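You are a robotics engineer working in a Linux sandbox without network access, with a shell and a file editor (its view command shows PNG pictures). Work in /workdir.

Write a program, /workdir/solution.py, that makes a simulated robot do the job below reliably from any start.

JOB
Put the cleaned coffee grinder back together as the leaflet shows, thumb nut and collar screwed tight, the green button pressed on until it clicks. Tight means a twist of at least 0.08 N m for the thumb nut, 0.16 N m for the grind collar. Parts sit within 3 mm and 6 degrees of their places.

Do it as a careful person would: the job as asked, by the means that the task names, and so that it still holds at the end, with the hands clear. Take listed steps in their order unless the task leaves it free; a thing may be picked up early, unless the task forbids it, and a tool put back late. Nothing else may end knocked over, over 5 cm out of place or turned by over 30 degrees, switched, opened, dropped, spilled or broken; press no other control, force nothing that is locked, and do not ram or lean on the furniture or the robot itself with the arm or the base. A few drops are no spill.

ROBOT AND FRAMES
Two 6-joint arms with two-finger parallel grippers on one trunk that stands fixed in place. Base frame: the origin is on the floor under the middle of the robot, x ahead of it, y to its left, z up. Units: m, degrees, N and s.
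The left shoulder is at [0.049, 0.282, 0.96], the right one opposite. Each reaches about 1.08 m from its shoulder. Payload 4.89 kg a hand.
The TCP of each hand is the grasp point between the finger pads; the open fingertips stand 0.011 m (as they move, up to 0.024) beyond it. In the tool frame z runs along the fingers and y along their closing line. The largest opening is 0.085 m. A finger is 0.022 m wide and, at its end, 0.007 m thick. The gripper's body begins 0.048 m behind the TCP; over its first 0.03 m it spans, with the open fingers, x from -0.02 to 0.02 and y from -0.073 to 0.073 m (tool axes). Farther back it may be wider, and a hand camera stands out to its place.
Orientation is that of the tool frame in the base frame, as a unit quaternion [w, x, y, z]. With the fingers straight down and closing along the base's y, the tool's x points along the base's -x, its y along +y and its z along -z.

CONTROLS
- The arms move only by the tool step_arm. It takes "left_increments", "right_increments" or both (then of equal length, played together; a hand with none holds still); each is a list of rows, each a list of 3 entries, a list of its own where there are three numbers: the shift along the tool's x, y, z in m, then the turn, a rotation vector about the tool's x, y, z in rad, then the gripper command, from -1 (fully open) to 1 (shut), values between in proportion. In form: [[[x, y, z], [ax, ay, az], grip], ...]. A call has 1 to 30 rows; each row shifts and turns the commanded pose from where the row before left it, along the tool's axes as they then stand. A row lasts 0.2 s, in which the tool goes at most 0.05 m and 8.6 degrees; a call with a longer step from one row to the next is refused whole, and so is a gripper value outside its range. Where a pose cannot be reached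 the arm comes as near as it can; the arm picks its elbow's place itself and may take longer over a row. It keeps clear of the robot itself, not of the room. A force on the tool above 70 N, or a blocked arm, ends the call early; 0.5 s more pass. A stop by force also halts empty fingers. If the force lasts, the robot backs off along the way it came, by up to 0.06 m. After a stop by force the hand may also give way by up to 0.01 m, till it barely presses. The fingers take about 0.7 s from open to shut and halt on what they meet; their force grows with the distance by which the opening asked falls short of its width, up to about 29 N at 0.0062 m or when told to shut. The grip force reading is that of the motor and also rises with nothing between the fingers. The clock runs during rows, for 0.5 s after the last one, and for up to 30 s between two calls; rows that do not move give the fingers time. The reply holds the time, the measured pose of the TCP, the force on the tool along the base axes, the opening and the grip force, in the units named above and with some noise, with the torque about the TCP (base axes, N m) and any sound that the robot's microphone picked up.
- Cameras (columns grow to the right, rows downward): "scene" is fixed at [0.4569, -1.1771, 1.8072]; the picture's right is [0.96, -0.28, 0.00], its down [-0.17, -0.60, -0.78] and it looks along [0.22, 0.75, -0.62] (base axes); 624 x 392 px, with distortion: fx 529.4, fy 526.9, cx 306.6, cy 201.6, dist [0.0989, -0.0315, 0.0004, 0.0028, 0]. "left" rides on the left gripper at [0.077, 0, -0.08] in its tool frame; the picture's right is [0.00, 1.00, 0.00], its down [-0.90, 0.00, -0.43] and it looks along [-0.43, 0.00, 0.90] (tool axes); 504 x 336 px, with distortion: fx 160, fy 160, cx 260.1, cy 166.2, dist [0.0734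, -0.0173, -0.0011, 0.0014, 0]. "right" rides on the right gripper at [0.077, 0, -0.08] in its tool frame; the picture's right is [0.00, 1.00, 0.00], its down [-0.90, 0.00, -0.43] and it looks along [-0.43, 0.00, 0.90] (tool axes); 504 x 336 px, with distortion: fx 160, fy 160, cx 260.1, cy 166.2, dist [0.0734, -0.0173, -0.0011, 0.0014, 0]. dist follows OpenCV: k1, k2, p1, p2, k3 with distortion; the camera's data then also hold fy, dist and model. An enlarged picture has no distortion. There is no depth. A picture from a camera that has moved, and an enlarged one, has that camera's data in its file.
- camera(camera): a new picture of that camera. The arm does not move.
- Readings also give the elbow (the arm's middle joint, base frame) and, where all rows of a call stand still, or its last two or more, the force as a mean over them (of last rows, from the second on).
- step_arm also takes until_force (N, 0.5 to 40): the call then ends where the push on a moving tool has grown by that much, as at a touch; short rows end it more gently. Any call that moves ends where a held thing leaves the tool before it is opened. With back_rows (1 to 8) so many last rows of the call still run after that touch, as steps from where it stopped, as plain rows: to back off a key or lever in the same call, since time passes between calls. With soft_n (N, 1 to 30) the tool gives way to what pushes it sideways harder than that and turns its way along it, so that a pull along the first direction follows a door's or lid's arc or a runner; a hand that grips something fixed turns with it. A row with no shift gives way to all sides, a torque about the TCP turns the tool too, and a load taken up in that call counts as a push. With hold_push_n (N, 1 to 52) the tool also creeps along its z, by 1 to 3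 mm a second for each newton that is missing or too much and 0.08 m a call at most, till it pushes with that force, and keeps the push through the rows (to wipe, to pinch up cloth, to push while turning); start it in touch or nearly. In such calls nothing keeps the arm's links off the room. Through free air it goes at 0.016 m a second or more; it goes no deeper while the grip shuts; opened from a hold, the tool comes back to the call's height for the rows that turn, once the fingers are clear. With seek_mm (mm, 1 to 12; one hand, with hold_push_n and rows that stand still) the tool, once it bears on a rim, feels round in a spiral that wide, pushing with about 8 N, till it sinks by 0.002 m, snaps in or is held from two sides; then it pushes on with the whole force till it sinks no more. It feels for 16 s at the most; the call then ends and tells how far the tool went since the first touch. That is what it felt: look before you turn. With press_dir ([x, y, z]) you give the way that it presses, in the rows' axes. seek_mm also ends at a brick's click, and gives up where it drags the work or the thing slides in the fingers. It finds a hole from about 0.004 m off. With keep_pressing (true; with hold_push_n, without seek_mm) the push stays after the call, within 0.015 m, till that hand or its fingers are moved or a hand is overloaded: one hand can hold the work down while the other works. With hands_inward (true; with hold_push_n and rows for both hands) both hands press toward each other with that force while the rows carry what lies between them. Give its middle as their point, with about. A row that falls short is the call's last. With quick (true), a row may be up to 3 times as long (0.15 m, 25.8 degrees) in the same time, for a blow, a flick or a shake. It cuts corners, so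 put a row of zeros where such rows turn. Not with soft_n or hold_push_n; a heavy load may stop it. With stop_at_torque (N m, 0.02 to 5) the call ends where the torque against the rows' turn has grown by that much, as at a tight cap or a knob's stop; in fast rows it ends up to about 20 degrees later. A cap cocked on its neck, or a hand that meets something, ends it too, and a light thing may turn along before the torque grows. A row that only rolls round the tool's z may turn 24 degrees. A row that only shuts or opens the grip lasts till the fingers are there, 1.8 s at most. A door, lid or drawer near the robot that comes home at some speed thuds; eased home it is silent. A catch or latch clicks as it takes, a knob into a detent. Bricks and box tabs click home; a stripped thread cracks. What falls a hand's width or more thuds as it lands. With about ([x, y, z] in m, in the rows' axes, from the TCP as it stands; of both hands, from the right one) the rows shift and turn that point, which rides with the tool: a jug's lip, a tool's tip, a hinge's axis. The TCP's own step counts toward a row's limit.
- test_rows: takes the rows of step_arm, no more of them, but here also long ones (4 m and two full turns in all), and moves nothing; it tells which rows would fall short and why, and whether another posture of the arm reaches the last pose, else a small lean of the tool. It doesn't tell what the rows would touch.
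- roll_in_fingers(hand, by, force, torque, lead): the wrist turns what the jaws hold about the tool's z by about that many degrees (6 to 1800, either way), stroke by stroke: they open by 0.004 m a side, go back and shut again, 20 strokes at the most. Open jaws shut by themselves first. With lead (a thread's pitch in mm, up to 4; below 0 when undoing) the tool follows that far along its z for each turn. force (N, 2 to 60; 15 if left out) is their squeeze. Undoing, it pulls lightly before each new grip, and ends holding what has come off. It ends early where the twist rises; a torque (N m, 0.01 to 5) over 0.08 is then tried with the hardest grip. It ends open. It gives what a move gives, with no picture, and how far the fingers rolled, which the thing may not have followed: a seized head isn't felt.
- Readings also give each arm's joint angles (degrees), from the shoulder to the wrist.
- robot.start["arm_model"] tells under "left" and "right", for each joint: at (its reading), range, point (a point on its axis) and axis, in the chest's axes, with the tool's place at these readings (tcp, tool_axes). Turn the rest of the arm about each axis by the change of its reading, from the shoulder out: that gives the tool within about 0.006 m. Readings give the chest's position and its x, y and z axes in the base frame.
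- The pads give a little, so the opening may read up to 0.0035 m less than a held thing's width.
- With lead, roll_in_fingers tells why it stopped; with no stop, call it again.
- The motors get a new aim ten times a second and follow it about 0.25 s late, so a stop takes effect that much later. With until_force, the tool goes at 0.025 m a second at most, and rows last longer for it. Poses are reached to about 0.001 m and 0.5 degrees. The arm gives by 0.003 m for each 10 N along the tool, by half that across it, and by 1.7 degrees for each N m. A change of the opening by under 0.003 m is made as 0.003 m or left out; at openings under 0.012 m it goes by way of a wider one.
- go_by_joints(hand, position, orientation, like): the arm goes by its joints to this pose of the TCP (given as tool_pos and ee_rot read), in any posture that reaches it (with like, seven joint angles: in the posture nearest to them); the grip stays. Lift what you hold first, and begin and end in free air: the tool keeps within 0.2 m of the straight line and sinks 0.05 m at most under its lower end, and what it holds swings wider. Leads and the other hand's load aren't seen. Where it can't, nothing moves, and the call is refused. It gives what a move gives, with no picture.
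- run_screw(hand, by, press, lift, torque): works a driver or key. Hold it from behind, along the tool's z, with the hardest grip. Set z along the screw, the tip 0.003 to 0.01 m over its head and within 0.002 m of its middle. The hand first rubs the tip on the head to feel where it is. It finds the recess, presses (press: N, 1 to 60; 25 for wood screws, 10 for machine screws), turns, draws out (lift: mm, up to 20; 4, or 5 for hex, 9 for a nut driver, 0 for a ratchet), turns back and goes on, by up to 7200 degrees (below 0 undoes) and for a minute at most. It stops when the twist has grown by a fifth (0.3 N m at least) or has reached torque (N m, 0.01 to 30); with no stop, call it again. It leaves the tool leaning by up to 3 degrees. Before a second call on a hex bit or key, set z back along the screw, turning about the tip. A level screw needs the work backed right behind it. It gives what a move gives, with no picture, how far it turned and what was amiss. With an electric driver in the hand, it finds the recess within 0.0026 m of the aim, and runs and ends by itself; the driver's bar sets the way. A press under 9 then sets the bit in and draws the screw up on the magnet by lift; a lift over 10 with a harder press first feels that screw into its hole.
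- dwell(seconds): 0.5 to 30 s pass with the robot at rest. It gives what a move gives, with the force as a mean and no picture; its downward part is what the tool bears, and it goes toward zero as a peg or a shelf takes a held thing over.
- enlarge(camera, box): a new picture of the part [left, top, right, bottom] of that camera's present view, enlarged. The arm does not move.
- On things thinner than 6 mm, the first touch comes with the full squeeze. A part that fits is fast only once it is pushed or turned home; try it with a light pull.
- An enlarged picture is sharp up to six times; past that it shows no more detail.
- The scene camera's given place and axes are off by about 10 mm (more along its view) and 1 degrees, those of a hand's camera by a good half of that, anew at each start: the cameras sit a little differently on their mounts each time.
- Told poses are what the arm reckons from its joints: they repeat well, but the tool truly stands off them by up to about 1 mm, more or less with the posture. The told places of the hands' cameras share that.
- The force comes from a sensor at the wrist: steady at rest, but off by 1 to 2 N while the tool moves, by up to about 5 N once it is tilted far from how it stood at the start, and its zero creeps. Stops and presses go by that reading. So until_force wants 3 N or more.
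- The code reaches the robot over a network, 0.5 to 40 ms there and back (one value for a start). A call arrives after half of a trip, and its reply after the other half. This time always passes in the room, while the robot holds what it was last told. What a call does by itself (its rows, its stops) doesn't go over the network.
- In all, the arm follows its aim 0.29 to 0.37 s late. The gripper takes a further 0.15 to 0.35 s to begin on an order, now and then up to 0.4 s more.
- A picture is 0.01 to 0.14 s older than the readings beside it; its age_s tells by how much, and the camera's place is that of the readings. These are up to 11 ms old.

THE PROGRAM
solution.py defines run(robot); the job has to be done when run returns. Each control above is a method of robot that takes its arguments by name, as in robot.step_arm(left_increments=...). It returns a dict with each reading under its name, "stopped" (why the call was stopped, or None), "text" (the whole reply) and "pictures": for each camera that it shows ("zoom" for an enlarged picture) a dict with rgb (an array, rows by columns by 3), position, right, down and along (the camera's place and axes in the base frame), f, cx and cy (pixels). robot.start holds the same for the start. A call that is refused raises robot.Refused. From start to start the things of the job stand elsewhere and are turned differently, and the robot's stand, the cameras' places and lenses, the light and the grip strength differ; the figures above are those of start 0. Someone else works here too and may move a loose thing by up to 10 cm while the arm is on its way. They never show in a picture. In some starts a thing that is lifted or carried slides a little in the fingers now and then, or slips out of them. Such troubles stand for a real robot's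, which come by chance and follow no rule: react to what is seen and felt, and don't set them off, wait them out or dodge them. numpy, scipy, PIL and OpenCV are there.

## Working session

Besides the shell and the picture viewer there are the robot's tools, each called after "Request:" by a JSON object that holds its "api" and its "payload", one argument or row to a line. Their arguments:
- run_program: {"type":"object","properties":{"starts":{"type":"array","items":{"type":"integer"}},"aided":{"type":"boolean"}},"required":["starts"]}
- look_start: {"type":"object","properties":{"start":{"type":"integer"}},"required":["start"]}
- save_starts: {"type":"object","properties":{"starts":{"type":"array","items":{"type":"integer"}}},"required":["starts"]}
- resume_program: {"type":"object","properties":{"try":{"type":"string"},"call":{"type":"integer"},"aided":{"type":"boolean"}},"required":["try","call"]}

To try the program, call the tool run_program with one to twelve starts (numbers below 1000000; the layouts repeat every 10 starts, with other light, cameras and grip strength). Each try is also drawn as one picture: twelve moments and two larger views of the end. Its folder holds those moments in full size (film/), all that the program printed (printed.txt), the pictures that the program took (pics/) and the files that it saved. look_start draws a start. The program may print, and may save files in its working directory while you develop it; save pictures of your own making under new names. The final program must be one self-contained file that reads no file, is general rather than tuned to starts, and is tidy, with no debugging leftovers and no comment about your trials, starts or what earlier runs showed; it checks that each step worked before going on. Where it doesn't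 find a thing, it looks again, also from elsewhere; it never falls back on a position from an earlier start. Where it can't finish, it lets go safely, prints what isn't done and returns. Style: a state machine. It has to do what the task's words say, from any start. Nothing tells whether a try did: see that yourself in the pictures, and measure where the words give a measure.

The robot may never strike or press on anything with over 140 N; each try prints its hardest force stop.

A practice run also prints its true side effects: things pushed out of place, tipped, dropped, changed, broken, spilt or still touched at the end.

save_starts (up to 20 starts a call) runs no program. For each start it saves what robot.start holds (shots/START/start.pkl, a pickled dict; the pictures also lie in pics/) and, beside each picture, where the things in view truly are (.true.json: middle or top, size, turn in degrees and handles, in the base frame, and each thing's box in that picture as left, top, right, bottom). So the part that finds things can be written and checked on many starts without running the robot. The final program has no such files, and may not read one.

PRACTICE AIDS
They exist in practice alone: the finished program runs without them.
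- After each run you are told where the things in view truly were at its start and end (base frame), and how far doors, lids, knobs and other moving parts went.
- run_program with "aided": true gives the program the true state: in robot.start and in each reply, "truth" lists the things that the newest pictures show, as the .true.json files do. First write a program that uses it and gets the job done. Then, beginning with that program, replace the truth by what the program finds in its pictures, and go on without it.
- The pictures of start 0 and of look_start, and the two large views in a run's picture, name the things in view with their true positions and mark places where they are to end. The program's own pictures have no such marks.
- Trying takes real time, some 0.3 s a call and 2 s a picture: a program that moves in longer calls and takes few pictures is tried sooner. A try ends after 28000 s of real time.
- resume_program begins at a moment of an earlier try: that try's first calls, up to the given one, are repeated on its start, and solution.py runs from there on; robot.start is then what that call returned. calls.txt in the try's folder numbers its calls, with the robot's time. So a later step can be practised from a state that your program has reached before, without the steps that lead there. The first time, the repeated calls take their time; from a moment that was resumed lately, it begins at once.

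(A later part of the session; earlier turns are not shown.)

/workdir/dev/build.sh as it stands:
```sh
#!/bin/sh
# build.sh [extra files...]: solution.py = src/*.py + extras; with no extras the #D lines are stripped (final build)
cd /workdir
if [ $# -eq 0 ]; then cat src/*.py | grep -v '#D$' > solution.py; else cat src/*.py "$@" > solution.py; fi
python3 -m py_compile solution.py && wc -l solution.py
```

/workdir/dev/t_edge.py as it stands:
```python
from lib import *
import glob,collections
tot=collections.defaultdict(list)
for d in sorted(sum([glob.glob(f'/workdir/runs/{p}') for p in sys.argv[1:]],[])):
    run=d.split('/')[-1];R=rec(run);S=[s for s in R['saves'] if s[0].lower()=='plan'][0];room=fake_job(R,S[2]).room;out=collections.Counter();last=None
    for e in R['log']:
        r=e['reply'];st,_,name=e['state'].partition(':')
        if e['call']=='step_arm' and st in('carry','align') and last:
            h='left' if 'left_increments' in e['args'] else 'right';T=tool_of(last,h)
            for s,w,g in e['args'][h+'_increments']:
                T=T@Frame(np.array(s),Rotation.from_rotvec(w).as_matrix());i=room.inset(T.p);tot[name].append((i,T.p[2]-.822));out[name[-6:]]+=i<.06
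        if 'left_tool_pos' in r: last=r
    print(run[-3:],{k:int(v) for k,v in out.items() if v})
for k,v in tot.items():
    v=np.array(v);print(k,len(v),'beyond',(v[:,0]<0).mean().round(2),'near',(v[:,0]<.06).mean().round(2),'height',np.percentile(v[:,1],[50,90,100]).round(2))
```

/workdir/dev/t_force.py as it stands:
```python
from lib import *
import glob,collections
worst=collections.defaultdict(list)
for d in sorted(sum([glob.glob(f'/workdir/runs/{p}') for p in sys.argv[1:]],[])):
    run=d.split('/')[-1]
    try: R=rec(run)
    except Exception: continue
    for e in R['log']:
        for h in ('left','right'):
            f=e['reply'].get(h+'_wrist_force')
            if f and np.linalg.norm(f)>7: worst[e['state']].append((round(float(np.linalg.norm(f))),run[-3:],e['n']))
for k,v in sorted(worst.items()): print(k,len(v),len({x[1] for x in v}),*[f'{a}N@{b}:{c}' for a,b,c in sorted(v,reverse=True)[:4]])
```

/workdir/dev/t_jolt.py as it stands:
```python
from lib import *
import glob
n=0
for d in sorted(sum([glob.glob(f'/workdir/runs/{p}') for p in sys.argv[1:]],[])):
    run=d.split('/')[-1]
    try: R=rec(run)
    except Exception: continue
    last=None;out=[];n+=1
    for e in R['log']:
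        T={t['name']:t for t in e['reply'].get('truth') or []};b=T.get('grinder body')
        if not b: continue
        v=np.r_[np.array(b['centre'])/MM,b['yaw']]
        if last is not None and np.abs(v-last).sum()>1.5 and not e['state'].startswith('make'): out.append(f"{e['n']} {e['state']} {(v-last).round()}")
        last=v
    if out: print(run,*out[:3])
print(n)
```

Request:
{"api": "resume_program", "payload": {
  "try": "064_start153",
  "call": 293,
  "aided": true
}}

```text
start 153: the program ran to its end; ended at 1876 s after 345 calls; force stops 0; side effects: none; picture: runs/067_start153/film.png
truly, at the start (base frame, m): grinder body middle [0.736, -0.103, 0.917], turned -98.0 degrees; paddle wheel middle [0.943, -0.124, 0.828], turned -55.0 degrees; cone burr middle [0.801, 0.029, 0.831], turned -63.0 degrees; ring burr middle [0.92, 0.197, 0.835], turned 102.0 degrees; gasket middle [0.771, 0.264, 0.827], turned -87.0 degrees; bean hopper middle [0.674, -0.278, 0.864], turned -85.0 degrees; finger guard middle [0.936, 0.083, 0.849], turned 27.0 degrees; hopper lid middle [0.62, -0.617, 0.836], turned 76.0 degrees; grounds cup middle [0.905, 0.333, 0.857], turned -126.0 degrees; thumb nut middle [0.626, -0.383, 0.829], turned 29.0 degrees; grind collar middle [0.652, 0.098, 0.847], turned -73.0 degrees; start button middle [0.728, 0.167, 0.829], turned 28.0 degrees
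truly, at the end (base frame, m): grinder body middle [0.751, -0.164, 0.917], turned 4.0 degrees; cone burr middle [0.748, -0.124, 0.993], turned 34.0 degrees; ring burr middle [0.749, -0.124, 0.993], turned -178.0 degrees; gasket middle [0.749, -0.124, 1.006], turned 15.0 degrees; bean hopper middle [0.668, -0.285, 0.864], turned -86.0 degrees; finger guard middle [0.936, 0.083, 0.849], turned 27.0 degrees; hopper lid middle [0.62, -0.617, 0.836], turned 76.0 degrees; grounds cup middle [0.754, -0.218, 0.871], turned -47.0 degrees; thumb nut middle [0.748, -0.124, 1.009], turned 129.0 degrees; grind collar middle [0.748, -0.124, 1.0], turned -125.0 degrees; start button middle [0.809, -0.241, 0.844], turned 129.0 degrees; top plan drawer middle [0.723, -0.074, 0.693], slid to 0.0 (shut 0.0, open 0.306); leaflet middle [0.859, -0.486, 0.955], turned -97.0 degrees
truly, parts that move: top plan drawer slides from 0 (shut) to 306 (open) mm: 0 at the start, 0 to 0 on the way, 0 at the end
last  calls 638 time 1876.5 cpu 2
```

```bash
cd /workdir && grep -v "stop: row" runs/067_start153/log.txt | cut -c1-300 | awk 'NR<6 || /CH|BOOM|STUCK/' | cut -c1-220 | head -16; grep -c "^[0-9]" runs/067_start153/log.txt; grep -c sought runs/067_start153/log.txt
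```

```text
0 [-0.5  -0.7   3.41] [-0.4  0.1  0.6] ([775, -108, 1001], -74, 0) ([775, -108, 1001], -74, 0)
   [301] >> the right tool went since the first touch: [-0.0001, 0.0, 0.0]
sought
1 [ 0.26 -0.56  3.92] [0.1  1.07 3.69] ([775, -108, 1001], -90, 0) ([775, -108, 1001], -90, 0)
2 [ 0.56 -0.82  4.82] [-0.1  0.5  1.1] ([774, -108, 1001], -108, 0) ([774, -108, 1001], -108, 0)
8 [-1.73 -5.8  14.71] [0.27 0.83 3.92] ([776, -103, 1002], -173, 0) ([775, -104, 1001], -173, 0) CH (([750, -134, 918], -40, 0), ([749, -135, 917], -40, 0)) (([776, -104, 993], 139, 0), ([775, -105, 993], 139, 0)) (([775
10 [ 0.11 -0.61 15.61] [ 0.38 -0.19  4.11] ([771, -108, 1001], 150, 0) ([771, -108, 1001], 150, 0) CH (([770, -108, 993], 156, 0), ([771, -108, 993], 156, 0)) (([770, -108, 1007], -10, 0), ([770, -108, 1006], -10, 0))
50
47
```

```bash
cd /workdir && dev/build.sh dev/rec.py && ls runs | tail -3
grep -v "stop: row" runs/067_start153/log.txt | grep "^[0-9]" | cut -c1-110 | head -8
```

```text
2282 solution.py
065_start153
066_start153
067_start153
0 [-0.5  -0.7   3.41] [-0.4  0.1  0.6] ([775, -108, 1001], -74, 0) ([775, -108, 1001], -74, 0)
1 [ 0.26 -0.56  3.92] [0.1  1.07 3.69] ([775, -108, 1001], -90, 0) ([775, -108, 1001], -90, 0)
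2 [ 0.56 -0.82  4.82] [-0.1  0.5  1.1] ([774, -108, 1001], -108, 0) ([774, -108, 1001], -108, 0)
3 [-0.22 -0.94  5.92] [0.01 0.65 4.91] ([774, -108, 1001], -118, 0) ([774, -108, 1001], -118, 0)
4 [-0.01 -0.64  6.21] [-0.8 -1.8 -0.9] ([774, -108, 1001], -119, 0) ([774, -108, 1001], -119, 0)
5 [-0.16 -1.56  6.41] [-0.3   1.74  3.14] ([776, -107, 1001], -126, 0) ([776, -107, 1001], -126, 0)
6 [-0.42 -1.67  7.51] [1.4  1.44 3.58] ([775, -108, 1001], -145, 0) ([775, -108, 1001], -145, 0)
7 [-0.79 -1.23  7.31] [1.49 1.23 3.03] ([775, -108, 1001], -158, 0) ([775, -108, 1001], -158, 0)
```

```bash
cd /workdir && ls && ls dev && cat dev/build.sh && wc -l src/* && ls -d runs/* 2>/dev/null | tail -5
```

```text
__pycache__
dev
keep
pics
runs
shots
solution.py
src
start0
ba1.py
ba2.py
ba3.py
ba4.py
ba5.py
base.py
build.sh
c_fall.py
c_nut.py
collect.py
fp.py
lg
lib.py
mont.py
moves.py
off.py
pics.py
pp.py
py
rec.py
resume.py
slips.py
stats.py
stitch.py
sub.py
sum.py
t_app.py
t_cal.py
t_col.py
t_edge.py
t_fall.py
t_fall2.py
t_fg.py
t_find.py
t_force.py
t_gask.py
t_gr.py
t_hand.py
t_hand2.py
t_jolt.py
t_loc.py
t_nut.py
t_nut2.py
t_pad.py
t_plan.py
t_relay.py
t_right.py
t_search.py
t_shift.py
t_tight.py
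t_tint.py
t_touch.py
x_collar.py
x_drop.py
x_gasket.py
x_lid.py
x_nudge.py
x_reach.py
x_slip.py
#!/bin/sh
# build.sh [extra files...]: solution.py = src/*.py + extras; with no extras the #D lines are stripped (final build)
cd /workdir
if [ $# -eq 0 ]; then cat src/*.py | grep -v '#D$' > solution.py; else cat src/*.py "$@" > solution.py; fi
python3 -m py_compile solution.py && wc -l solution.py
   149 src/10_base.py
   129 src/20_solids.py
   241 src/25_parts.py
   183 src/30_vision.py
   245 src/35_find.py
   485 src/40_plan.py
   121 src/50_arm.py
   632 src/60_job.py
  2185 total
runs/064_start157
runs/064_start158
runs/065_start153
runs/066_start153
runs/067_start153
```

```bash
cd /workdir && diff -r keep/v062 src | head -300
```

```text
diff -r keep/v062/25_parts.py src/25_parts.py
34a35
>     tint: str = "any"       # the colour that it shows however it lies
97c98
<     band=("not green", 2, 0), rests=(88, 180), waist=(22, 6),
---
>     tint="green", band=("not green", 2, 0), rests=(88, 180), waist=(22, 6),
109c110
<     soles=((4.28, 0, DARK),), bodies=(drum(ANY, 21, 0, 3.5),), rests=(180,), waist=(41, 3),
---
>     soles=((4.28, 0, DARK),), bodies=(drum(ANY, 21, 0, 3.5),), tint="white", rests=(180,), waist=(41, 3),
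115c116
<     rests=(90, 180), waist=(26.5, 5),
---
>     tint="grey", rests=(90, 180), waist=(26.5, 5),
120c121
<     soles=((4.25, 0, ANY), (9.5, 0, ANY)), rests=(90, 180), waist=(19, 7),
---
>     soles=((4.25, 0, ANY), (9.5, 0, ANY)), tint="vivid", rests=(90, 180), waist=(19, 7),
126c127
<     band=("red", 23, 5), rests=(90, 180), waist=(44, 15),
---
>     tint="black", band=("red", 23, 5), rests=(90, 180), waist=(44, 15),
131c132
<     soles=((21.5, 0, ANY), (24.8, 0, ANY), (15.85, 5, ANY)), rests=(180,), waist=(36, 6),
---
>     soles=((21.5, 0, ANY), (24.8, 0, ANY), (15.85, 5, ANY)), tint="orange", rests=(180,), waist=(36, 6),
136c137
<     soles=((26, 0, ANY),), band=("ticks", 30, 9), rests=(90, 180), waist=(60, 25),
---
>     soles=((26, 0, ANY),), tint="black", band=("ticks", 30, 9), rests=(90, 180), waist=(60, 25),
150c151
<     rests=(121,), waist=(42, 8.5), seat=(0, 0, 197), entry=78, grips=(Grip(14, 33),))
---
>     tint="black", rests=(121,), waist=(42, 8.5), seat=(0, 0, 197), entry=78, grips=(Grip(14, 33),))
155c156,157
<     band=("white", 5, 29), rests=(159, 180), waist=(4, 1.5, 49), seat=(0, 0, 268), entry=8, grips=(Grip(21, 14),))
---
>     tint="black", band=("white", 5, 29), rests=(159, 180), waist=(4, 1.5, 49),
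>     seat=(0, 0, 268), entry=8, grips=(Grip(21, 14),))
diff -r keep/v062/30_vision.py src/30_vision.py
27c27,28
<     return {"grey": grey,
---
>     return {"any": np.ones_like(grey),
>             "grey": grey,
diff -r keep/v062/35_find.py src/35_find.py
46c46
<     odd = sample(cv2.dilate(odd, np.ones((3, 3))), view.project(places))
---
>     odd = sample(cv2.dilate(odd * (1 + view.colour(part.tint)) / 2, np.ones((3, 3))), view.project(places))
132,133c132,135
<     """How well the pictures bear out the part's outline in the frame."""
<     return best_shift(views, part.edges, frame, np.zeros((1, 3)), 0.5 * MM)[1]
---
>     """How well the pictures bear out the part's outline and tint in the frame."""
>     inner = np.vstack([radial(np.arange(0, 360, 15)) * (r0 + r1) + UP * (z0 + z1) for r0, r1, z0, z1 in part.tubes]) / 2
>     tinted = max(view.share(part.tint, frame.out(inner * MM)) for view in views)
>     return best_shift(views, part.edges, frame, np.zeros((1, 3)), 0.5 * MM)[1] * ramp(tinted, 0, 0.25)
diff -r keep/v062/40_plan.py src/40_plan.py
62c62
<                  for _, r1, z0, z1 in self.part.tubes for z in (z0 + 2, z1 - 2)]
---
>                  for _, r1, z0, z1 in self.part.tubes for z in np.linspace(z0 + 2, z1 - 2, 2 + (z1 - z0) // 18)]
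192c192
<         """Bare places on the counter, well apart, the roomy ones between the arms first."""
---
>         """Bare places on the counter, well apart, the roomy ones between the arms and away from the edge first."""
195c195
<         merit = np.minimum(flat, 0.07) - 0.1 * np.abs(spots[:, 1]) - 0.1 * spots[:, 0]
---
>         merit = np.minimum(flat, np.minimum(self.inset(spots) / 2, 0.07)) - 0.1 * np.abs(spots[:, 1]) - 0.1 * spots[:, 0]
275c275,276
<         costs = self.costs(*stack(poses), opening, load) + 20 * np.linalg.norm(shifts, axis=1) + 6 * np.array(covered)
---
>         costs = (self.costs(*stack(poses), opening, load) + 20 * np.linalg.norm(shifts, axis=1) + 6 * np.array(covered)
>                  + ramp(self.room.inset(hover.p + shifts), 0.1, 0))
332c333
<         """The shortest free way, or None. It crosses over the tops of the loose parts if it can."""
---
>         """The shortest free way, or None. If it can, it crosses over the loose parts and keeps a load over the counter."""
337a339,343
>         def overhangs(option):
>             bow, a, b = option[0], ups[option[1][0]].p, downs[option[1][1]].p
>             insets = self.room.inset(np.array([start.p, goal.p, a, b, (a + b) / 2 + bow]))
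>             return bool(load) and insets.min() < min(*insets[:2], 0.1) - 0.02
> 
341c347
<         for bow, (up, down) in itertools.product(BOWS, pairs):
---
>         for bow, (up, down) in sorted(itertools.product(BOWS, pairs), key=overhangs):
diff -r keep/v062/60_job.py src/60_job.py
63c63
<     def attempt(self, action):
---
>     def attempt(self, action, *arguments):
66c66
<             return action()
---
>             return action(*arguments)
99a100,107
>     def get_clear(self, arm, opening, load=None):
>         """Eases the hand to the nearest pose that leaves room for the opening. Returns that pose."""
>         clear = Planner(arm, self.room).way_out(arm.pose, opening, load)
>         if np.linalg.norm(clear.p - arm.pose.p) > MM:
>             print(" way out", (clear.p - arm.pose.p) / MM)  #D
>             arm.go(clear, 0.005, until_force=8)
>         return clear
> 
104,108c112
<         start = planner.way_out(arm.pose, arm.opening, load)
<         if np.linalg.norm(start.p - arm.pose.p) > MM:
<             print(" way out", (start.p - arm.pose.p) / MM)  #D
<             arm.go(start, 0.005, until_force=8)
<         way = planner.route(start, goal, arm.opening, load)
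---
>         way = planner.route(self.get_clear(arm, arm.opening, load), goal, arm.opening, load)
125a130,136
>     def reach(self, arm, goal, opening):
>         """Gets the other arm out of the way, and takes the empty hand to a pose with its fingers so far apart."""
>         self.park(arm)
>         self.get_clear(arm, max(opening, arm.opening))
>         arm.set_fingers(opening)
>         self.travel(arm, goal)
> 
300,302c311
<         self.park(arm)
<         arm.set_fingers(move.grip.wide)
<         self.travel(arm, hold.shifted(SLIDE_HOVER * UP))
---
>         self.reach(arm, hold.shifted(SLIDE_HOVER * UP), move.grip.wide)
360,362c369,370
<         self.park(arm)
<         arm.set_fingers(move.grip.wide)
<         self.travel(arm, (before @ move.grasp).shifted(loose_station(part, move.grip, before, True).track[-1]))
---
>         hover = loose_station(part, move.grip, before, True).track[-1]
>         self.reach(arm, (before @ move.grasp).shifted(hover), move.grip.wide)
417c425,426
<         if arm.go(self.goal.shifted((5 + self.move.grip.drop) * MM * UP), 0.004, until_force=4) and unmoved:
---
>         touched = arm.go(self.goal.shifted((5 + self.move.grip.drop) * MM * UP), 0.004, until_force=4)
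>         if touched and unmoved and self.attempt(self.see_load):
487c496
<                 self.see_grinder(arm)
---
>                 self.attempt(self.see_grinder, arm)
515,517c524
<         self.park(arm)
<         arm.set_fingers(move.grip.width * MM)
<         self.travel(arm, hover)
---
>         self.reach(arm, hover, move.grip.width * MM)
533,535c540
<         self.park(arm)
<         arm.set_fingers(0)
<         self.travel(arm, pose.shifted(0.015 * UP))
---
>         self.reach(arm, pose.shifted(0.015 * UP), 0)
556,558c561
<         self.park(arm)
<         arm.set_fingers(slack)
<         self.travel(arm, stroke[0].shifted(0.035 * UP))
---
>         self.reach(arm, stroke[0].shifted(0.035 * UP), slack)
```

```bash
cd /workdir && cat src/60_job.py | sed -n 1,330p
```

```text
# ---------------------------------------------------------------- the job

# Where the hands look from, one after the other: distance ahead, distance to either side, lean.
STANCES = ((0.72, 0.28, 15), (0.62, 0.45, 5), (0.75, 0.19, 15), (0.6, 0.2, 10))
MOST_VISITS = 14


class State(Enum):
    CALIBRATE = auto()
    SURVEY = auto()
    SEARCH = auto()
    MAKE_ROOM = auto()
    NEXT_PART = auto()
    INSPECT = auto()
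    PLAN = auto()
    APPROACH = auto()
    GRASP = auto()
    CARRY = auto()
    SET_DOWN = auto()
    ALIGN = auto()
    SLIDE_IN = auto()
    SEAT = auto()
    RELEASE = auto()
    CHECK = auto()
    NUDGE = auto()
    PRESS = auto()
    SCREW = auto()
    RECOVER = auto()
    FINISH = auto()
    GIVE_UP = auto()
    DONE = auto()


class Trouble(Exception):
    """A step did not go as planned."""


class Assembly:
    """The state machine. Each state is the method of its name, which returns the next state."""

    def __init__(self, robot):
        self.robot = robot
        self.arms = [Arm(robot, "left"), Arm(robot, "right")]
        self.room, self.middle = Room(), 0.0
        self.part = self.move = self.load = self.target = self.let_go_at = None
        self.troubled = False   # something has gone wrong since the last survey
        self.felt = False       # the part was felt to come to rest on its seat
        self.fast = False       # it has been pressed or screwed home
        self.turned = 0         # how far it has been screwed down
        self.upset = set()      # the parts that may have fallen over
        self.hunts = Counter()  # how often each has been looked for as a fallen one
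        self.visits = Counter()

    def run(self, state=State.CALIBRATE):
        while state is not State.DONE:
            self.visits[state, self.part] += 1
            if self.visits[state, self.part] > MOST_VISITS:
                state = State.GIVE_UP
            state = self.attempt(getattr(self, state.name.lower())) or State.RECOVER

    def attempt(self, action, *arguments):
        """What the action returns, or None if it runs into trouble."""
        try:
            return action(*arguments)
        except Exception as trouble:
            if not isinstance(trouble, (Trouble, self.robot.Refused)): raise  #D
            print(f"{self.part.name if self.part else 'grinder'}: {trouble}")
            return None

    # -- helpers

    @property
    def arm(self):
        return self.move.arm

    @property
    def arms_by_choice(self):
        return sorted(self.arms, key=lambda arm: arm is not self.arm)

    @property
    def station(self):
        part, move = self.part, self.move
        return loose_station(part, move.grip, move.spot, False) if move.spot else self.room.seat_station(part, move.grip)

    @property
    def goal(self):
        """The tool's pose with the held part at its target."""
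        return self.target @ self.load.frame.inverse()

    @property
    def shortfall(self):
        """From the target to the held part, in the grinder's axes and in mm."""
        return ((self.arm.pose @ self.load.frame).p - self.target.p) @ self.room.grinder.R / MM

    def near_seat(self, frame):
        return np.linalg.norm((self.part.middle(frame) - self.room.seat(self.part).p) * LEVEL) < 0.04

    def get_clear(self, arm, opening, load=None):
        """Eases the hand to the nearest pose that leaves room for the opening. Returns that pose."""
        clear = Planner(arm, self.room).way_out(arm.pose, opening, load)
        if np.linalg.norm(clear.p - arm.pose.p) > MM:
            print(" way out", (clear.p - arm.pose.p) / MM)  #D
            arm.go(clear, 0.005, until_force=8)
        return clear

    def travel(self, arm, goal, wary=False):
        """Takes the hand to a pose. It feels its way among the loose parts, and over the last stretch if wary."""
        load = self.load if self.load and arm is self.arm else None
        planner = Planner(arm, self.room)
        way = planner.route(self.get_clear(arm, arm.opening, load), goal, arm.opening, load)
        if way is None or not arm.reaches(way):
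            raise Trouble("there is no free way for the arm")
        brisk = way[:-1] if wary else way
        high = max((i + 1 for i, pose in enumerate(brisk) if pose.p[2] > planner.floor(arm.opening, load) - 0.02), default=0)
        stopped = high and arm.follow(way[:high], rest=2)
        stopped = stopped or way[high:] and arm.follow(way[high:], rest=2, until_force=10)
        if load:
            self.feel_load()
        if stopped:
            raise Trouble(stopped)

    def park(self, keep=None):
        for arm in self.arms:
            goal = Frame(np.array([0.48, 0.5 * arm.outward, 1.2]), tool_axes(15 * arm.outward, 0))
            if arm is not keep and np.linalg.norm(goal.p - arm.pose.p) > 0.02:
                self.travel(arm, goal)

    def reach(self, arm, goal, opening):
        """Gets the other arm out of the way, and takes the empty hand to a pose with its fingers so far apart."""
        self.park(arm)
        self.get_clear(arm, max(opening, arm.opening))
        arm.set_fingers(opening)
        self.travel(arm, goal)

    def take_stance(self, state):
        ahead, aside, lean = STANCES[(self.visits[state, self.part] - 1) % len(STANCES)]
        if any(arm.pose.p[2] < 1.18 for arm in self.arms) and self.room.grinder:
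            self.park()
        goals = {arm: Frame(np.array([ahead, self.middle + aside * arm.outward, 1.19]), tool_axes(0, lean))
                 for arm in self.arms}
        for arm in sorted(goals, key=lambda arm: (arm.pose.p[1] - goals[arm].p[1]) * arm.outward):
            if np.linalg.norm(goals[arm].p - arm.pose.p) > 0.05:
                arm.go(goals[arm], TRAVEL_STEP, rest=2)
            if arm.grip > -1:
                arm.set_fingers(FULL_OPENING)

    def feel_load(self):
        if not self.arm.holding:
            raise Trouble("it slipped out of the fingers")

    def look_at(self, arm, part, frame, radius=None):
        return arm.look(part.middle(frame), radius or 1.3 * part.extent + 0.02, self.room.solids(part))

    def look_for(self, parts, views, places):
        """Takes a closer look at the likeliest spots in each arm's views, and notes the parts found there."""
        loose, tries = self.room.loose, Counter()
        seen = [(score, arm, part, frame) for arm, view in views for part in parts
                for score, frame in sightings(view, part, places, 2 * MM) if score > SIGHTING_SCORE]
        for _, arm, part, frame in sorted(seen, key=lambda sighting: -sighting[0]):
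            vacant = all(np.linalg.norm(frame.p - loose[other].p) > max(part.radius, other.radius) for other in loose)
            if vacant and part not in loose and tries[part] < 4:
                tries[part] += 1
                frame = locate_loose(self.look_at(arm, part, frame), part, frame)
                if frame:
                    loose[part] = frame

    def look_for_fallen(self, part, views):
        """Takes a closer look wherever the counter is not bare, and notes where the part most likely lies."""
        room, tried, found = self.room, [], []
        places = room.places((0.8, self.middle), 0.35, 0.75, 5 * MM)
        seen = [(score, arm, place) for arm, view in views for score, place in odd_places(view, part, places, room.solids())]
        ledges = room.grinder.out(np.array(LEDGES) * MM)
        seen += [(0, min(self.arms, key=lambda arm: np.linalg.norm(arm.pose.p - place)), place) for place in ledges]
        for _, arm, place in sorted(seen, key=lambda sighting: -sighting[0]):
            if all(np.linalg.norm(place - other) > 0.02 for other in tried):
                tried.append(place)
                view = self.look_at(arm, part, Frame(place), 2 * part.extent + 0.03)
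                found.append(locate_fallen([view], part, place, 0.6 * part.extent + 0.015))
                if found[-1][1] > CLEAR_SUPPORT:
                    break
        frame, score = max(found, key=lambda result: result[1])
        self.hunts[part] += 1
        if score > (CLEAR_SUPPORT if self.hunts[part] <= len(STANCES) else FAIR_SUPPORT):
            room.loose[part] = frame
            self.upset.add(part)

    def look_from_aside(self, frame, views):
        """Takes a hand to where it sees the part well, and otherwise than in the views. Returns its arm."""
        options = {arm: Planner(arm, self.room, self.part).lookout(self.part, frame, views) for arm in self.arms}
        arm = min(options, key=lambda arm: options[arm][0] + 3 * np.linalg.norm(arm.pose.p - frame.p))
        self.park(arm)
        self.travel(arm, options[arm][1])
        arm.set_fingers(FULL_OPENING)
        return arm

    def see_load(self):
        """Measures how the part sits in the fingers. Returns whether it has stayed where it was."""
        part, before = self.part, self.load.frame
        self.load.squash = 0.9 * max(1 - self.arm.opening / (2 * part.radius), 0) * bool(self.move.grip.squash)
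        view = self.arm.look_in_hand(part.middle(before), 1.3 * part.extent + 0.016)
        frame, quality = locate_in_fingers(view, self.load)
        change = before.inverse() @ frame
        print(" in hand", (frame.p - before.p) / MM, round(change.tilt, 1), round(quality, 2))  #D
        if quality < POOR_FIT:
            raise Trouble("it is not seen in the fingers")
        self.load.frame = frame
        return bool(np.linalg.norm(change.p) < 3 * MM and change.tilt < 3)

    def choose_target(self):
        """Picks the spin at which the held part is best put down. Returns whether there is one."""
        arm, station, grasp = self.arm, self.station, self.load.frame.inverse()
        planner, targets = Planner(arm, self.room), spins(station.frame, SPINS)
        costs = planner.station_costs(station, self.move.grip, grasp)
        costs += [abs(planner.yaw_change(arm.pose, target @ grasp)) / 600 for target in targets]
        if station.keyed:
            costs[SPINS % 180 != 0] = np.inf
        self.target = targets[costs.argmin()]
        return np.isfinite(costs.min())

    def choose_spot(self):
        """Picks a bare spot for the held part, other than the last one tried. Returns whether there is one."""
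        part, tried = self.part, self.move.spot or Frame()
        held = self.arm.pose @ self.load.frame
        for like, place, yaw in itertools.product((tried, held), self.room.free_spots(part), range(0, 360, 45)):
            self.move.spot = part.resting(place, like.tilt, yaw)
            if np.linalg.norm(tried.p - place) > 0.1 and self.choose_target():
                return True
        return False

    def lower_and_let_go(self):
        arm = self.arm
        arm.shift((self.room.counter - arm.pose.p[2]) * UP, 0.003, until_force=4)
        self.load = None
        arm.set_fingers(self.move.grip.wide)
        arm.shift(loose_station(self.part, self.move.grip, self.target, False).track[-1], 0.01)

    def carry_aside(self):
        if self.choose_spot():
            self.travel(self.arm, self.goal.shifted(self.station.track[-1]))

    def see_grinder(self, arm):
        """Measures the grinder's place anew from where the hand is."""
        room = self.room
        blockers = [part.solid(frame) for part, frame in room.loose.items()]
        if self.load:
            blockers.append(self.load.solid(arm.pose))
        seat = room.seat(self.part).p
        views = [arm.look((seat + room.grinder.out((0.02, 0, 0.12))) / 2, 0.12, blockers),
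                 arm.look(seat, self.part.radius + 0.025, blockers)]
        frame, _ = best_shift(views, room.edges, room.grinder, level_shifts(6 * MM, 0.5 * MM), 0.5 * MM)
        frame, quality = fit_edges(views, room.edges, frame, (3, 3, 0.5, 0, 0, 2))
        print(" grinder", (frame.p - room.grinder.p) / MM, round(frame.yaw - room.grinder.yaw, 2), round(quality, 2))  #D
        shift = frame.p - room.grinder.p
        if quality < (POOR_FIT if np.linalg.norm(shift) < 2 * MM else FAIR_FIT):
            raise Trouble("the grinder is not where it was")
        room.grinder = frame.shifted(-shift * UP * ramp(quality, GOOD_FIT, CLEAR_FIT))

    # -- states

    def calibrate(self):
        views = [View(picture, told_camera(picture)) for picture in self.robot.start["pictures"].values()]
        near = spot_red_housing(views, COUNTER_HEIGHT)
        self.middle = 0 if near is None else near[1]
        self.take_stance(State.CALIBRATE)
        return State.SURVEY if all([arm.calibrate() for arm in self.arms]) else State.CALIBRATE

    def survey(self):
        room = self.room
        self.take_stance(State.SURVEY)
        wide = [arm.look() for arm in self.arms]
        near = spot_red_housing(wide, COUNTER_HEIGHT)
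        if near is None:
            return State.SURVEY
        grinder = find_grinder([arm.look(near + 0.1 * UP, 0.18) for arm in self.arms], near, room.edges, room.grinder)
        if not grinder:
            return State.SURVEY
        print("grinder", grinder.p / MM, grinder.yaw)  #D
        room.grinder, self.middle, self.troubled = grinder, grinder.p[1], False
        room.leaflet, room.wall = room.leaflet or find_leaflet(wide, grinder), room.wall or find_wall(wide, grinder)
        del self.visits[State.SURVEY, self.part], self.visits[State.SEARCH, self.part]
        return State.SEARCH

    def search(self):
        room, stances = self.room, self.visits[State.SEARCH, self.part]
        if self.hunts[self.part] >= 3 * len(STANCES):
            return State.GIVE_UP
        self.take_stance(State.SEARCH)
        known, room.loose = room.loose, room.loose if stances > 1 else {}
        tiles = [(arm, arm.look(np.array([x, arm.pose.p[1] + y, room.counter]), 0.16, room.solids()))
                 for arm in self.arms for x in (0.66, 0.93) for y in (-0.17, 0.17)]
        self.look_for(room.missing, tiles, room.places((0.8, self.middle), 0.35, 0.75))
        room.loose = {**known, **room.loose}
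        if self.part in room.missing:
            self.look_for_fallen(self.part, tiles)
        print("missing", [p.name for p in room.missing])  #D
        if room.missing and stances < len(STANCES):
            return State.SEARCH
        if self.move and self.move.part in room.missing and self.move.part is self.part:
            return State.CHECK
        return State.NEXT_PART if self.part else State.MAKE_ROOM

    def make_room(self):
        room = self.room
        move = plan_slide(room, self.arms)
        if not move.arm or self.visits[State.MAKE_ROOM, self.part] > 3:
            return State.NEXT_PART
        arm, hold = move.arm, room.grinder @ move.grasp
        print(" slide", arm.side, (move.spot.p - room.grinder.p) / MM, move.spot.yaw - room.grinder.yaw, move.cost)  #D
        self.reach(arm, hold.shifted(SLIDE_HOVER * UP), move.grip.wide)
        if not arm.go(hold, 0.005, until_force=6):
            arm.set_fingers(0)
            arm.bear_on(UP, 11)
            way = [frame @ move.grasp for frame in slide(room.grinder, move.spot, 28)]
            arm.bear_on(UP, 11, [frame @ hold.inverse() @ arm.pose for frame in way], rest=2)
            print(" dragged", (arm.pose.p - way[-1].p) / MM, arm.force, self.robot.truth.get("grinder body"))  #D
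            arm.bear_on(-UP, 3, rest=12, soft_n=1)
            print(" settled", (arm.pose.p - way[-1].p) / MM, tool_angles(arm.pose), arm.force, self.robot.truth.get("grinder body"))  #D
            arm.set_fingers(move.grip.wide)
            room.grinder = move.spot
        arm.shift(SLIDE_HOVER * UP, 0.008)
        return State.SURVEY

    def next_part(self):
        room = self.room
        if room.fitted == LEAFLET_ORDER:
            return State.FINISH
        part = self.part = LEAFLET_ORDER[len(room.fitted)]
        if self.troubled:
```

```bash
cd /workdir && cat src/60_job.py | sed -n 330,640p
```

```text
        if self.troubled:
            return State.SURVEY
        if part not in room.loose:
            return State.SEARCH
        frame = room.loose[part]
        return State.PLAN if self.near_seat(frame) or (frame.upright and part not in self.upset) else State.INSPECT

    def inspect(self):
        """Looks from two sides which way up a part lies."""
        part, loose, views = self.part, self.room.loose, []
        for _ in range(2):
            frame = loose[part]
            place = part.middle(frame) * LEVEL + (frame.p[2] - part.lift(frame.tilt)) * UP
            views.append(self.look_at(self.look_from_aside(frame, views), part, frame, 1.5 * part.extent + 0.03))
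            loose[part], score = locate_fallen(views, part, place, part.extent)
            print(" truly", (part.middle(loose[part]) - true_thing(self).get("centre", 0)) / MM, true_thing(self).get("tilt"))  #D
            if score < FAIR_SUPPORT:
                del loose[part]
                return State.SEARCH
        if loose[part].upright:
            self.upset.discard(part)
        return State.PLAN

    def plan(self):
        room = self.room
        move = plan_move(room, self.arms, self.part)
        move = move if move.arm else plan_clearing(room, self.arms, self.part)
        if not move.arm and GASKET not in room.fitted and not self.visits[State.MAKE_ROOM, self.part]:
            return State.MAKE_ROOM
        if not move.arm:
            del room.loose[self.part]
            raise Trouble("no hand can take it to its seat")
        self.move, self.part = move, move.part
        print("====", self.part.name, self.arm.side, tool_angles(room.loose[self.part] @ move.grasp), move.grip.width, move.grip.lean, round(move.cost, 2), move.spot and (move.spot.p, round(move.spot.tilt)))  #D
        return State.APPROACH

    def approach(self):
        arm, part, move, room = self.arm, self.part, self.move, self.room
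        before = room.loose[part]
        hover = loose_station(part, move.grip, before, True).track[-1]
        self.reach(arm, (before @ move.grasp).shifted(hover), move.grip.wide)
        frame = locate_loose(self.look_at(arm, part, before), part, before)
        if not frame and self.near_seat(before):
            return State.CHECK
        if not frame:
            del room.loose[part]
            self.look_for([part], [(arm, self.look_at(arm, part, before, 0.15))], room.places(before.p, 0.13, 0.13))
            return State.NEXT_PART
        room.loose[part] = frame
        moved = np.linalg.norm(frame.p - before.p) > 5 * MM or np.abs(frame.R - before.R).max() > 0.07
        return State.PLAN if moved else State.GRASP

    def grasp(self):
        arm, part, grip = self.arm, self.part, self.move.grip
        frame = self.room.loose[part]
        goal, hover = frame @ self.move.grasp, loose_station(part, grip, frame, True).track[-1]
        arm.go(goal, 0.005, goal.shifted(hover), rest=1, until_force=6)
        if np.linalg.norm(arm.pose.p - goal.p) > 3 * MM:
            arm.go(goal.shifted(hover), 0.01)
            raise Trouble("the hand met something on its way down")
        if grip.height < 1 and frame.p[2] < self.room.counter + 3 * MM:
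            growth = fingertip_reach(grip.width * MM) - fingertip_reach(grip.wide)
            arm.shift(-(growth + 4 * MM) * UP, MM, until_force=3)
            print(" counter", (arm.pose.p - goal.p) / MM, arm.force)  #D
            arm.shift(-growth * arm.pose.R[2, 2] * UP)
        arm.set_fingers(*np.linspace(grip.width + grip.squash + 3, grip.width, 5) * MM if grip.squash else [0])
        print(" width", arm.opening, arm.read("grasp_force"), arm.force, (arm.pose.p - goal.p) / MM)  #D
        load, self.felt = Load(part, arm.pose.inverse() @ frame), False
        caught = arm.holding and arm.opening < grip.slack - 4 * MM
        stuck = caught and arm.shift(hover, 0.005, rest=1, until_force=10) and arm.holding
        self.fast = bool(stuck and not part.pitch)
        if stuck or not caught or not arm.holding:
            self.room.misses[grip] += 1
            self.upset.add(part)
            arm.set_fingers(grip.wide)
            arm.go(goal.shifted(hover), 0.01, rest=2)
            return State.NEXT_PART if not (stuck and self.near_seat(frame)) else State.SCREW if part.pitch else State.CHECK
        self.turned = 0
        self.load = load
        del self.room.loose[part]
        return State.CARRY

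    def carry(self):
        arm = self.arm
        if not self.choose_target():
            raise Trouble("it cannot be put down as it is held")
        hover = self.goal.shifted(self.station.track[-1])
        self.travel(arm, hover if self.move.spot else Planner(arm, self.room).vantage(hover, arm.opening, self.load))
        return State.SET_DOWN if self.move.spot else State.ALIGN

    def set_down(self):
        arm = self.arm
        unmoved = self.attempt(self.see_load)
        if unmoved is False:
            return State.CARRY
        touched = arm.go(self.goal.shifted((5 + self.move.grip.drop) * MM * UP), 0.004, until_force=4)
        if touched and unmoved and self.attempt(self.see_load):
            raise Trouble("something stands on the spot meant for it")
        self.room.loose[self.part] = self.target
        self.lower_and_let_go()
        return State.NEXT_PART

    def align(self):
        before = self.room.grinder
        self.see_grinder(self.arm)
        self.target = self.room.grinder @ before.inverse() @ self.target
        if not self.see_load():
            return State.CARRY
        self.travel(self.arm, self.goal.shifted(self.station.track[-1]), wary=True)
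        return State.SLIDE_IN if self.part is CUP else State.SEAT

    def slide_in(self):
        """Slides the cup between the rails until it touches the housing, then back to its place."""
        arm, front = self.arm, self.room.grinder.R[:, 0]
        hover, start = arm.pose, self.goal.shifted((CUP_SLIDE * front + 2 * UP) * MM)
        if not arm.go(start, 0.003, until_force=5):
            arm.go(start.shifted(-(CUP_SLIDE + 7) * MM * front), 0.0015, start, until_force=4)
            print(" in", self.shortfall)  #D
            self.feel_load()
            if self.shortfall[0] < 6:
                arm.shift(3 * MM * front, rest=1)
                self.felt = bool(arm.shift(-6 * MM * UP, 0.001, until_force=4))
                print(" down", self.shortfall)  #D
                return State.RELEASE
            arm.go(start, 0.003, until_force=8)
        arm.go(hover, 0.005, until_force=8)
        return State.CARRY

    def seat(self):
        """Lowers the part until it rests, or as far as the fingers can follow it."""
        arm, part, release = self.arm, self.part, self.move.grip.release
        rest, width, hover = release + part.proud, arm.opening, self.goal.shifted(self.station.track[-1])
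        limit = rest + (9 if release else 2.5)
        touched = arm.go(self.goal.shifted((release or rest - 4) * MM * UP), 0.003 if part is GUARD else 0.002, hover, until_force=5)
        print(" down", self.shortfall, arm.force)  #D
        if self.shortfall[2] > limit and arm.holding:
            arm.bear_on(-UP, 6, seek_mm=3)
            print(" sought", self.shortfall, arm.force)  #D
        if not arm.holding or abs(arm.opening - width) > 4 * MM:
            self.upset.add(part)
            return State.RELEASE
        if self.shortfall[2] < limit:
            self.felt = bool(touched and not release)
            return State.RELEASE
        if arm.shift((hover.p - arm.pose.p) * UP, 0.004, until_force=15):
            return State.RELEASE
        if self.station.keyed:
            tries = self.visits[State.SEAT, part]
            self.load.frame = spins(self.load.frame, [4 * tries * (-1) ** tries])[0]
        return State.CARRY

    def release(self):
        arm, part = self.arm, self.part
        away = self.goal.shifted(self.station.track[2])
        self.load, self.room.loose[part] = None, self.room.seat(part).shifted(part.proud * MM * UP)
        arm.set_fingers(self.move.grip.slack)
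        arm.shift(max(away.p[2] - arm.pose.p[2], 0) * UP, 0.008, rest=2)
        self.let_go_at = arm.pose
        return State.CHECK

    def check(self):
        """Looks whether the part sits in its place, if need be from two sides."""
        arm, part, room, views = self.arm, self.part, self.room, []
        for again in (False, True):
            if again or part in room.missing:
                arm = self.look_from_aside(room.seat(part), views)
                self.attempt(self.see_grinder, arm)
            place = room.seat(part).shifted((0 if self.fast else part.proud) * MM * UP)
            views.append(self.look_at(arm, part, place))
            frame, quality = locate_on_seat(views, part, place, FAIR_FIT if self.felt else GOOD_FIT)
            print(" sits", place.into(frame.p) / MM, round(frame.tilt, 1), round(quality, 2), self.felt)  #D
            seen = quality > (POOR_FIT if self.felt and again else FAIR_FIT)
            if seen and np.linalg.norm(frame.p - place.p) < 3 * MM and frame.tilt < 5:
                room.loose[part] = place
                if part.proud and not self.fast:
                    return State.SCREW if part.pitch else State.PRESS
                room.fitted += (part,)
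                del room.loose[part]
                self.felt = self.fast = False
                return State.NEXT_PART
        frame = frame if seen else part in self.upset and locate_perched(views, part, room.seat(part))
        if not frame:
            room.loose.pop(part, None)
            raise Trouble("it is not on its seat")
        room.loose[part] = frame
        cocked = self.move.grip.squash and frame.upright and self.visits[State.NUDGE, part] < 6
        return State.NUDGE if cocked else State.NEXT_PART

    def nudge(self):
        """Draws a soft part that lies cocked back over its seat, pressing lightly with a fingertip on either side."""
        arm, part, move = self.arm, self.part, self.move
        frame, seat = self.room.loose[part], self.room.seat(part)
        astray = (part.middle(frame) - seat.p) * LEVEL
        hover, touch = self.let_go_at.shifted(astray), seat.shifted(part.height * UP) @ move.grasp
        self.reach(arm, hover, move.grip.width * MM)
        arm.shift((touch.p - hover.p - 2 * MM) * UP, 0.002, until_force=3)
        start = arm.pose.shifted(-MM * UP)
        arm.go(start.shifted(-astray - 0.02 * frame.R[:, 2] * LEVEL - MM * UP), 0.0007, start, rest=2, until_force=7)
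        print(" nudge", (arm.pose.p - start.p) / MM, arm.force)  #D
        arm.shift((hover.p - arm.pose.p) * UP, 0.008)
        arm.set_fingers(move.grip.slack)
        return State.CHECK

    def press(self):
        """Presses the button on with the shut fingertips, harder and harder until it clicks."""
        arm, pose = plan_press(self.room, self.arms_by_choice, self.part)
        if not arm:
            raise Trouble("no hand can press it")
        print(" press with", arm.side, tool_angles(pose))  #D
        self.move.arm = arm
        self.reach(arm, pose.shifted(0.015 * UP), 0)
        arm.sounds = ""
        arm.go(pose.shifted(-4 * MM * UP), 0.003, until_force=4)
        for force in (18, 28, 40, 52):
            arm.bear_on(-UP, force)
            print(" press", (arm.pose.p - pose.p) / MM, arm.force)  #D
            self.fast = self.felt = "snap" in arm.sounds or "click" in arm.sounds
            if self.fast:
                break
        arm.go(pose.shifted(TOUCH_HOVER * UP), 0.008)
        arm.set_fingers(self.move.grip.slack)
        return State.CHECK if self.fast else State.NEXT_PART

    def screw(self):
        """Turns the part down its thread, stroke by stroke, until it is tight."""
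        part, room, slack = self.part, self.room, self.move.grip.slack
        arm, stroke = plan_stroke(room, self.arms_by_choice, part)
        if not arm:
            raise Trouble("no hand can turn it")
        self.move.arm, before = arm, room.grinder
        print(" stroke", arm.side, len(stroke), tool_angles(stroke[0]))  #D
        self.reach(arm, stroke[0].shifted(0.035 * UP), slack)
        self.see_grinder(arm)
        axis, stroke = room.grinder.p, [frame.shifted(-before.p) for frame in stroke]
        if arm.go(stroke[0].shifted(axis), 0.005, until_force=6):
            raise Trouble("the hand met something on its way down")
        needed, sweep = 360 * part.proud / part.pitch, (len(stroke) - 1) * TURN_STEP
        most = max(needed, self.turned) + 1000
        while self.turned < most and not self.fast:
            arm.set_fingers(0)
            start, step = arm.pose, TURN_STEP if self.turned + sweep < needed - 150 else TURN_STEP / 2
            stopped = arm.follow([start.swung(axis, -angle).shifted(-(0.3 + part.pitch * angle / 360) * MM * UP)
                                  for angle in np.arange(step, sweep + 1, step)], stop_at_torque=part.torque + 0.04)
            done = (tool_angles(start)[0] - tool_angles(arm.pose)[0] + 20) % 360 - 20
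            self.turned, strain = self.turned + done, arm.force
            print(" turned", round(self.turned), arm.force, arm.read("wrist_torque")[2], arm.opening)  #D
            arm.set_fingers(slack)
            axis = axis + (strain - arm.force) * LEVEL * ARM_GIVE / 2
            arm.follow([frame.shifted(axis) for frame in stroke[max(0, round(done / TURN_STEP))::-1]], rest=1)
            self.fast = self.felt = bool(stopped and self.tighten(axis))
        room.grinder = Frame(axis, room.grinder.R)
        arm.shift(0.035 * UP, 0.008, rest=2)
        return State.CHECK if self.fast else State.NEXT_PART

    def tighten(self, axis):
        """Turns on in small steps, till the twist stays high or a firm stop comes. Returns whether the part is tight."""
        arm, snug = self.arm, 1.5 * self.part.torque
        start, idle, twists, tight = arm.pose, arm.steady_twist(axis), [0], False
        arm.set_fingers(0)
        while not tight and len(twists) < (55 if max(twists) > 0.85 * snug else 20):
            arm.follow([arm.pose.swung(axis, -0.8)], rest=2)
            twists.append(arm.twist(axis) - idle)
            print(round(twists[-1], 2), end=" ")  #D
            firm = twists[-1] > snug + 0.08 and arm.steady_twist(axis) - idle > snug + 0.05
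            tight = firm or sum(twist > snug for twist in twists) >= 10
        arm.set_fingers(self.move.grip.slack)
        arm.go(start, rest=1)
        return tight

    def recover(self):
        """Has what is held put aside, and then everything looked over anew."""
        self.troubled = True
        self.upset.add(self.part)
        if self.move:
            self.room.misses[self.move.grip] += 1
        if not self.load:
            return State.SURVEY
        self.arm.follow([], rest=4)
        if self.arm.holding and self.choose_spot():
            return State.CARRY
        if self.arm.holding:
            self.lower_and_let_go()
        elif not self.move.spot and np.hypot(*self.shortfall[:2]) < 15:
            return State.RELEASE
        self.load = None
        return State.SURVEY

    def give_up(self):
        if self.load:
            self.attempt(self.carry_aside)
            self.attempt(self.lower_and_let_go)
        return State.FINISH

    def finish(self):
        if self.room.grinder:
            self.attempt(self.park)
        left = [part.name for part in LEAFLET_ORDER if part not in self.room.fitted]
        print(f"Not done: still to be fitted are {', '.join(left)}." if left else "The grinder is put together.")
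        return State.DONE


def run(robot):
    Assembly(robot).run()
```

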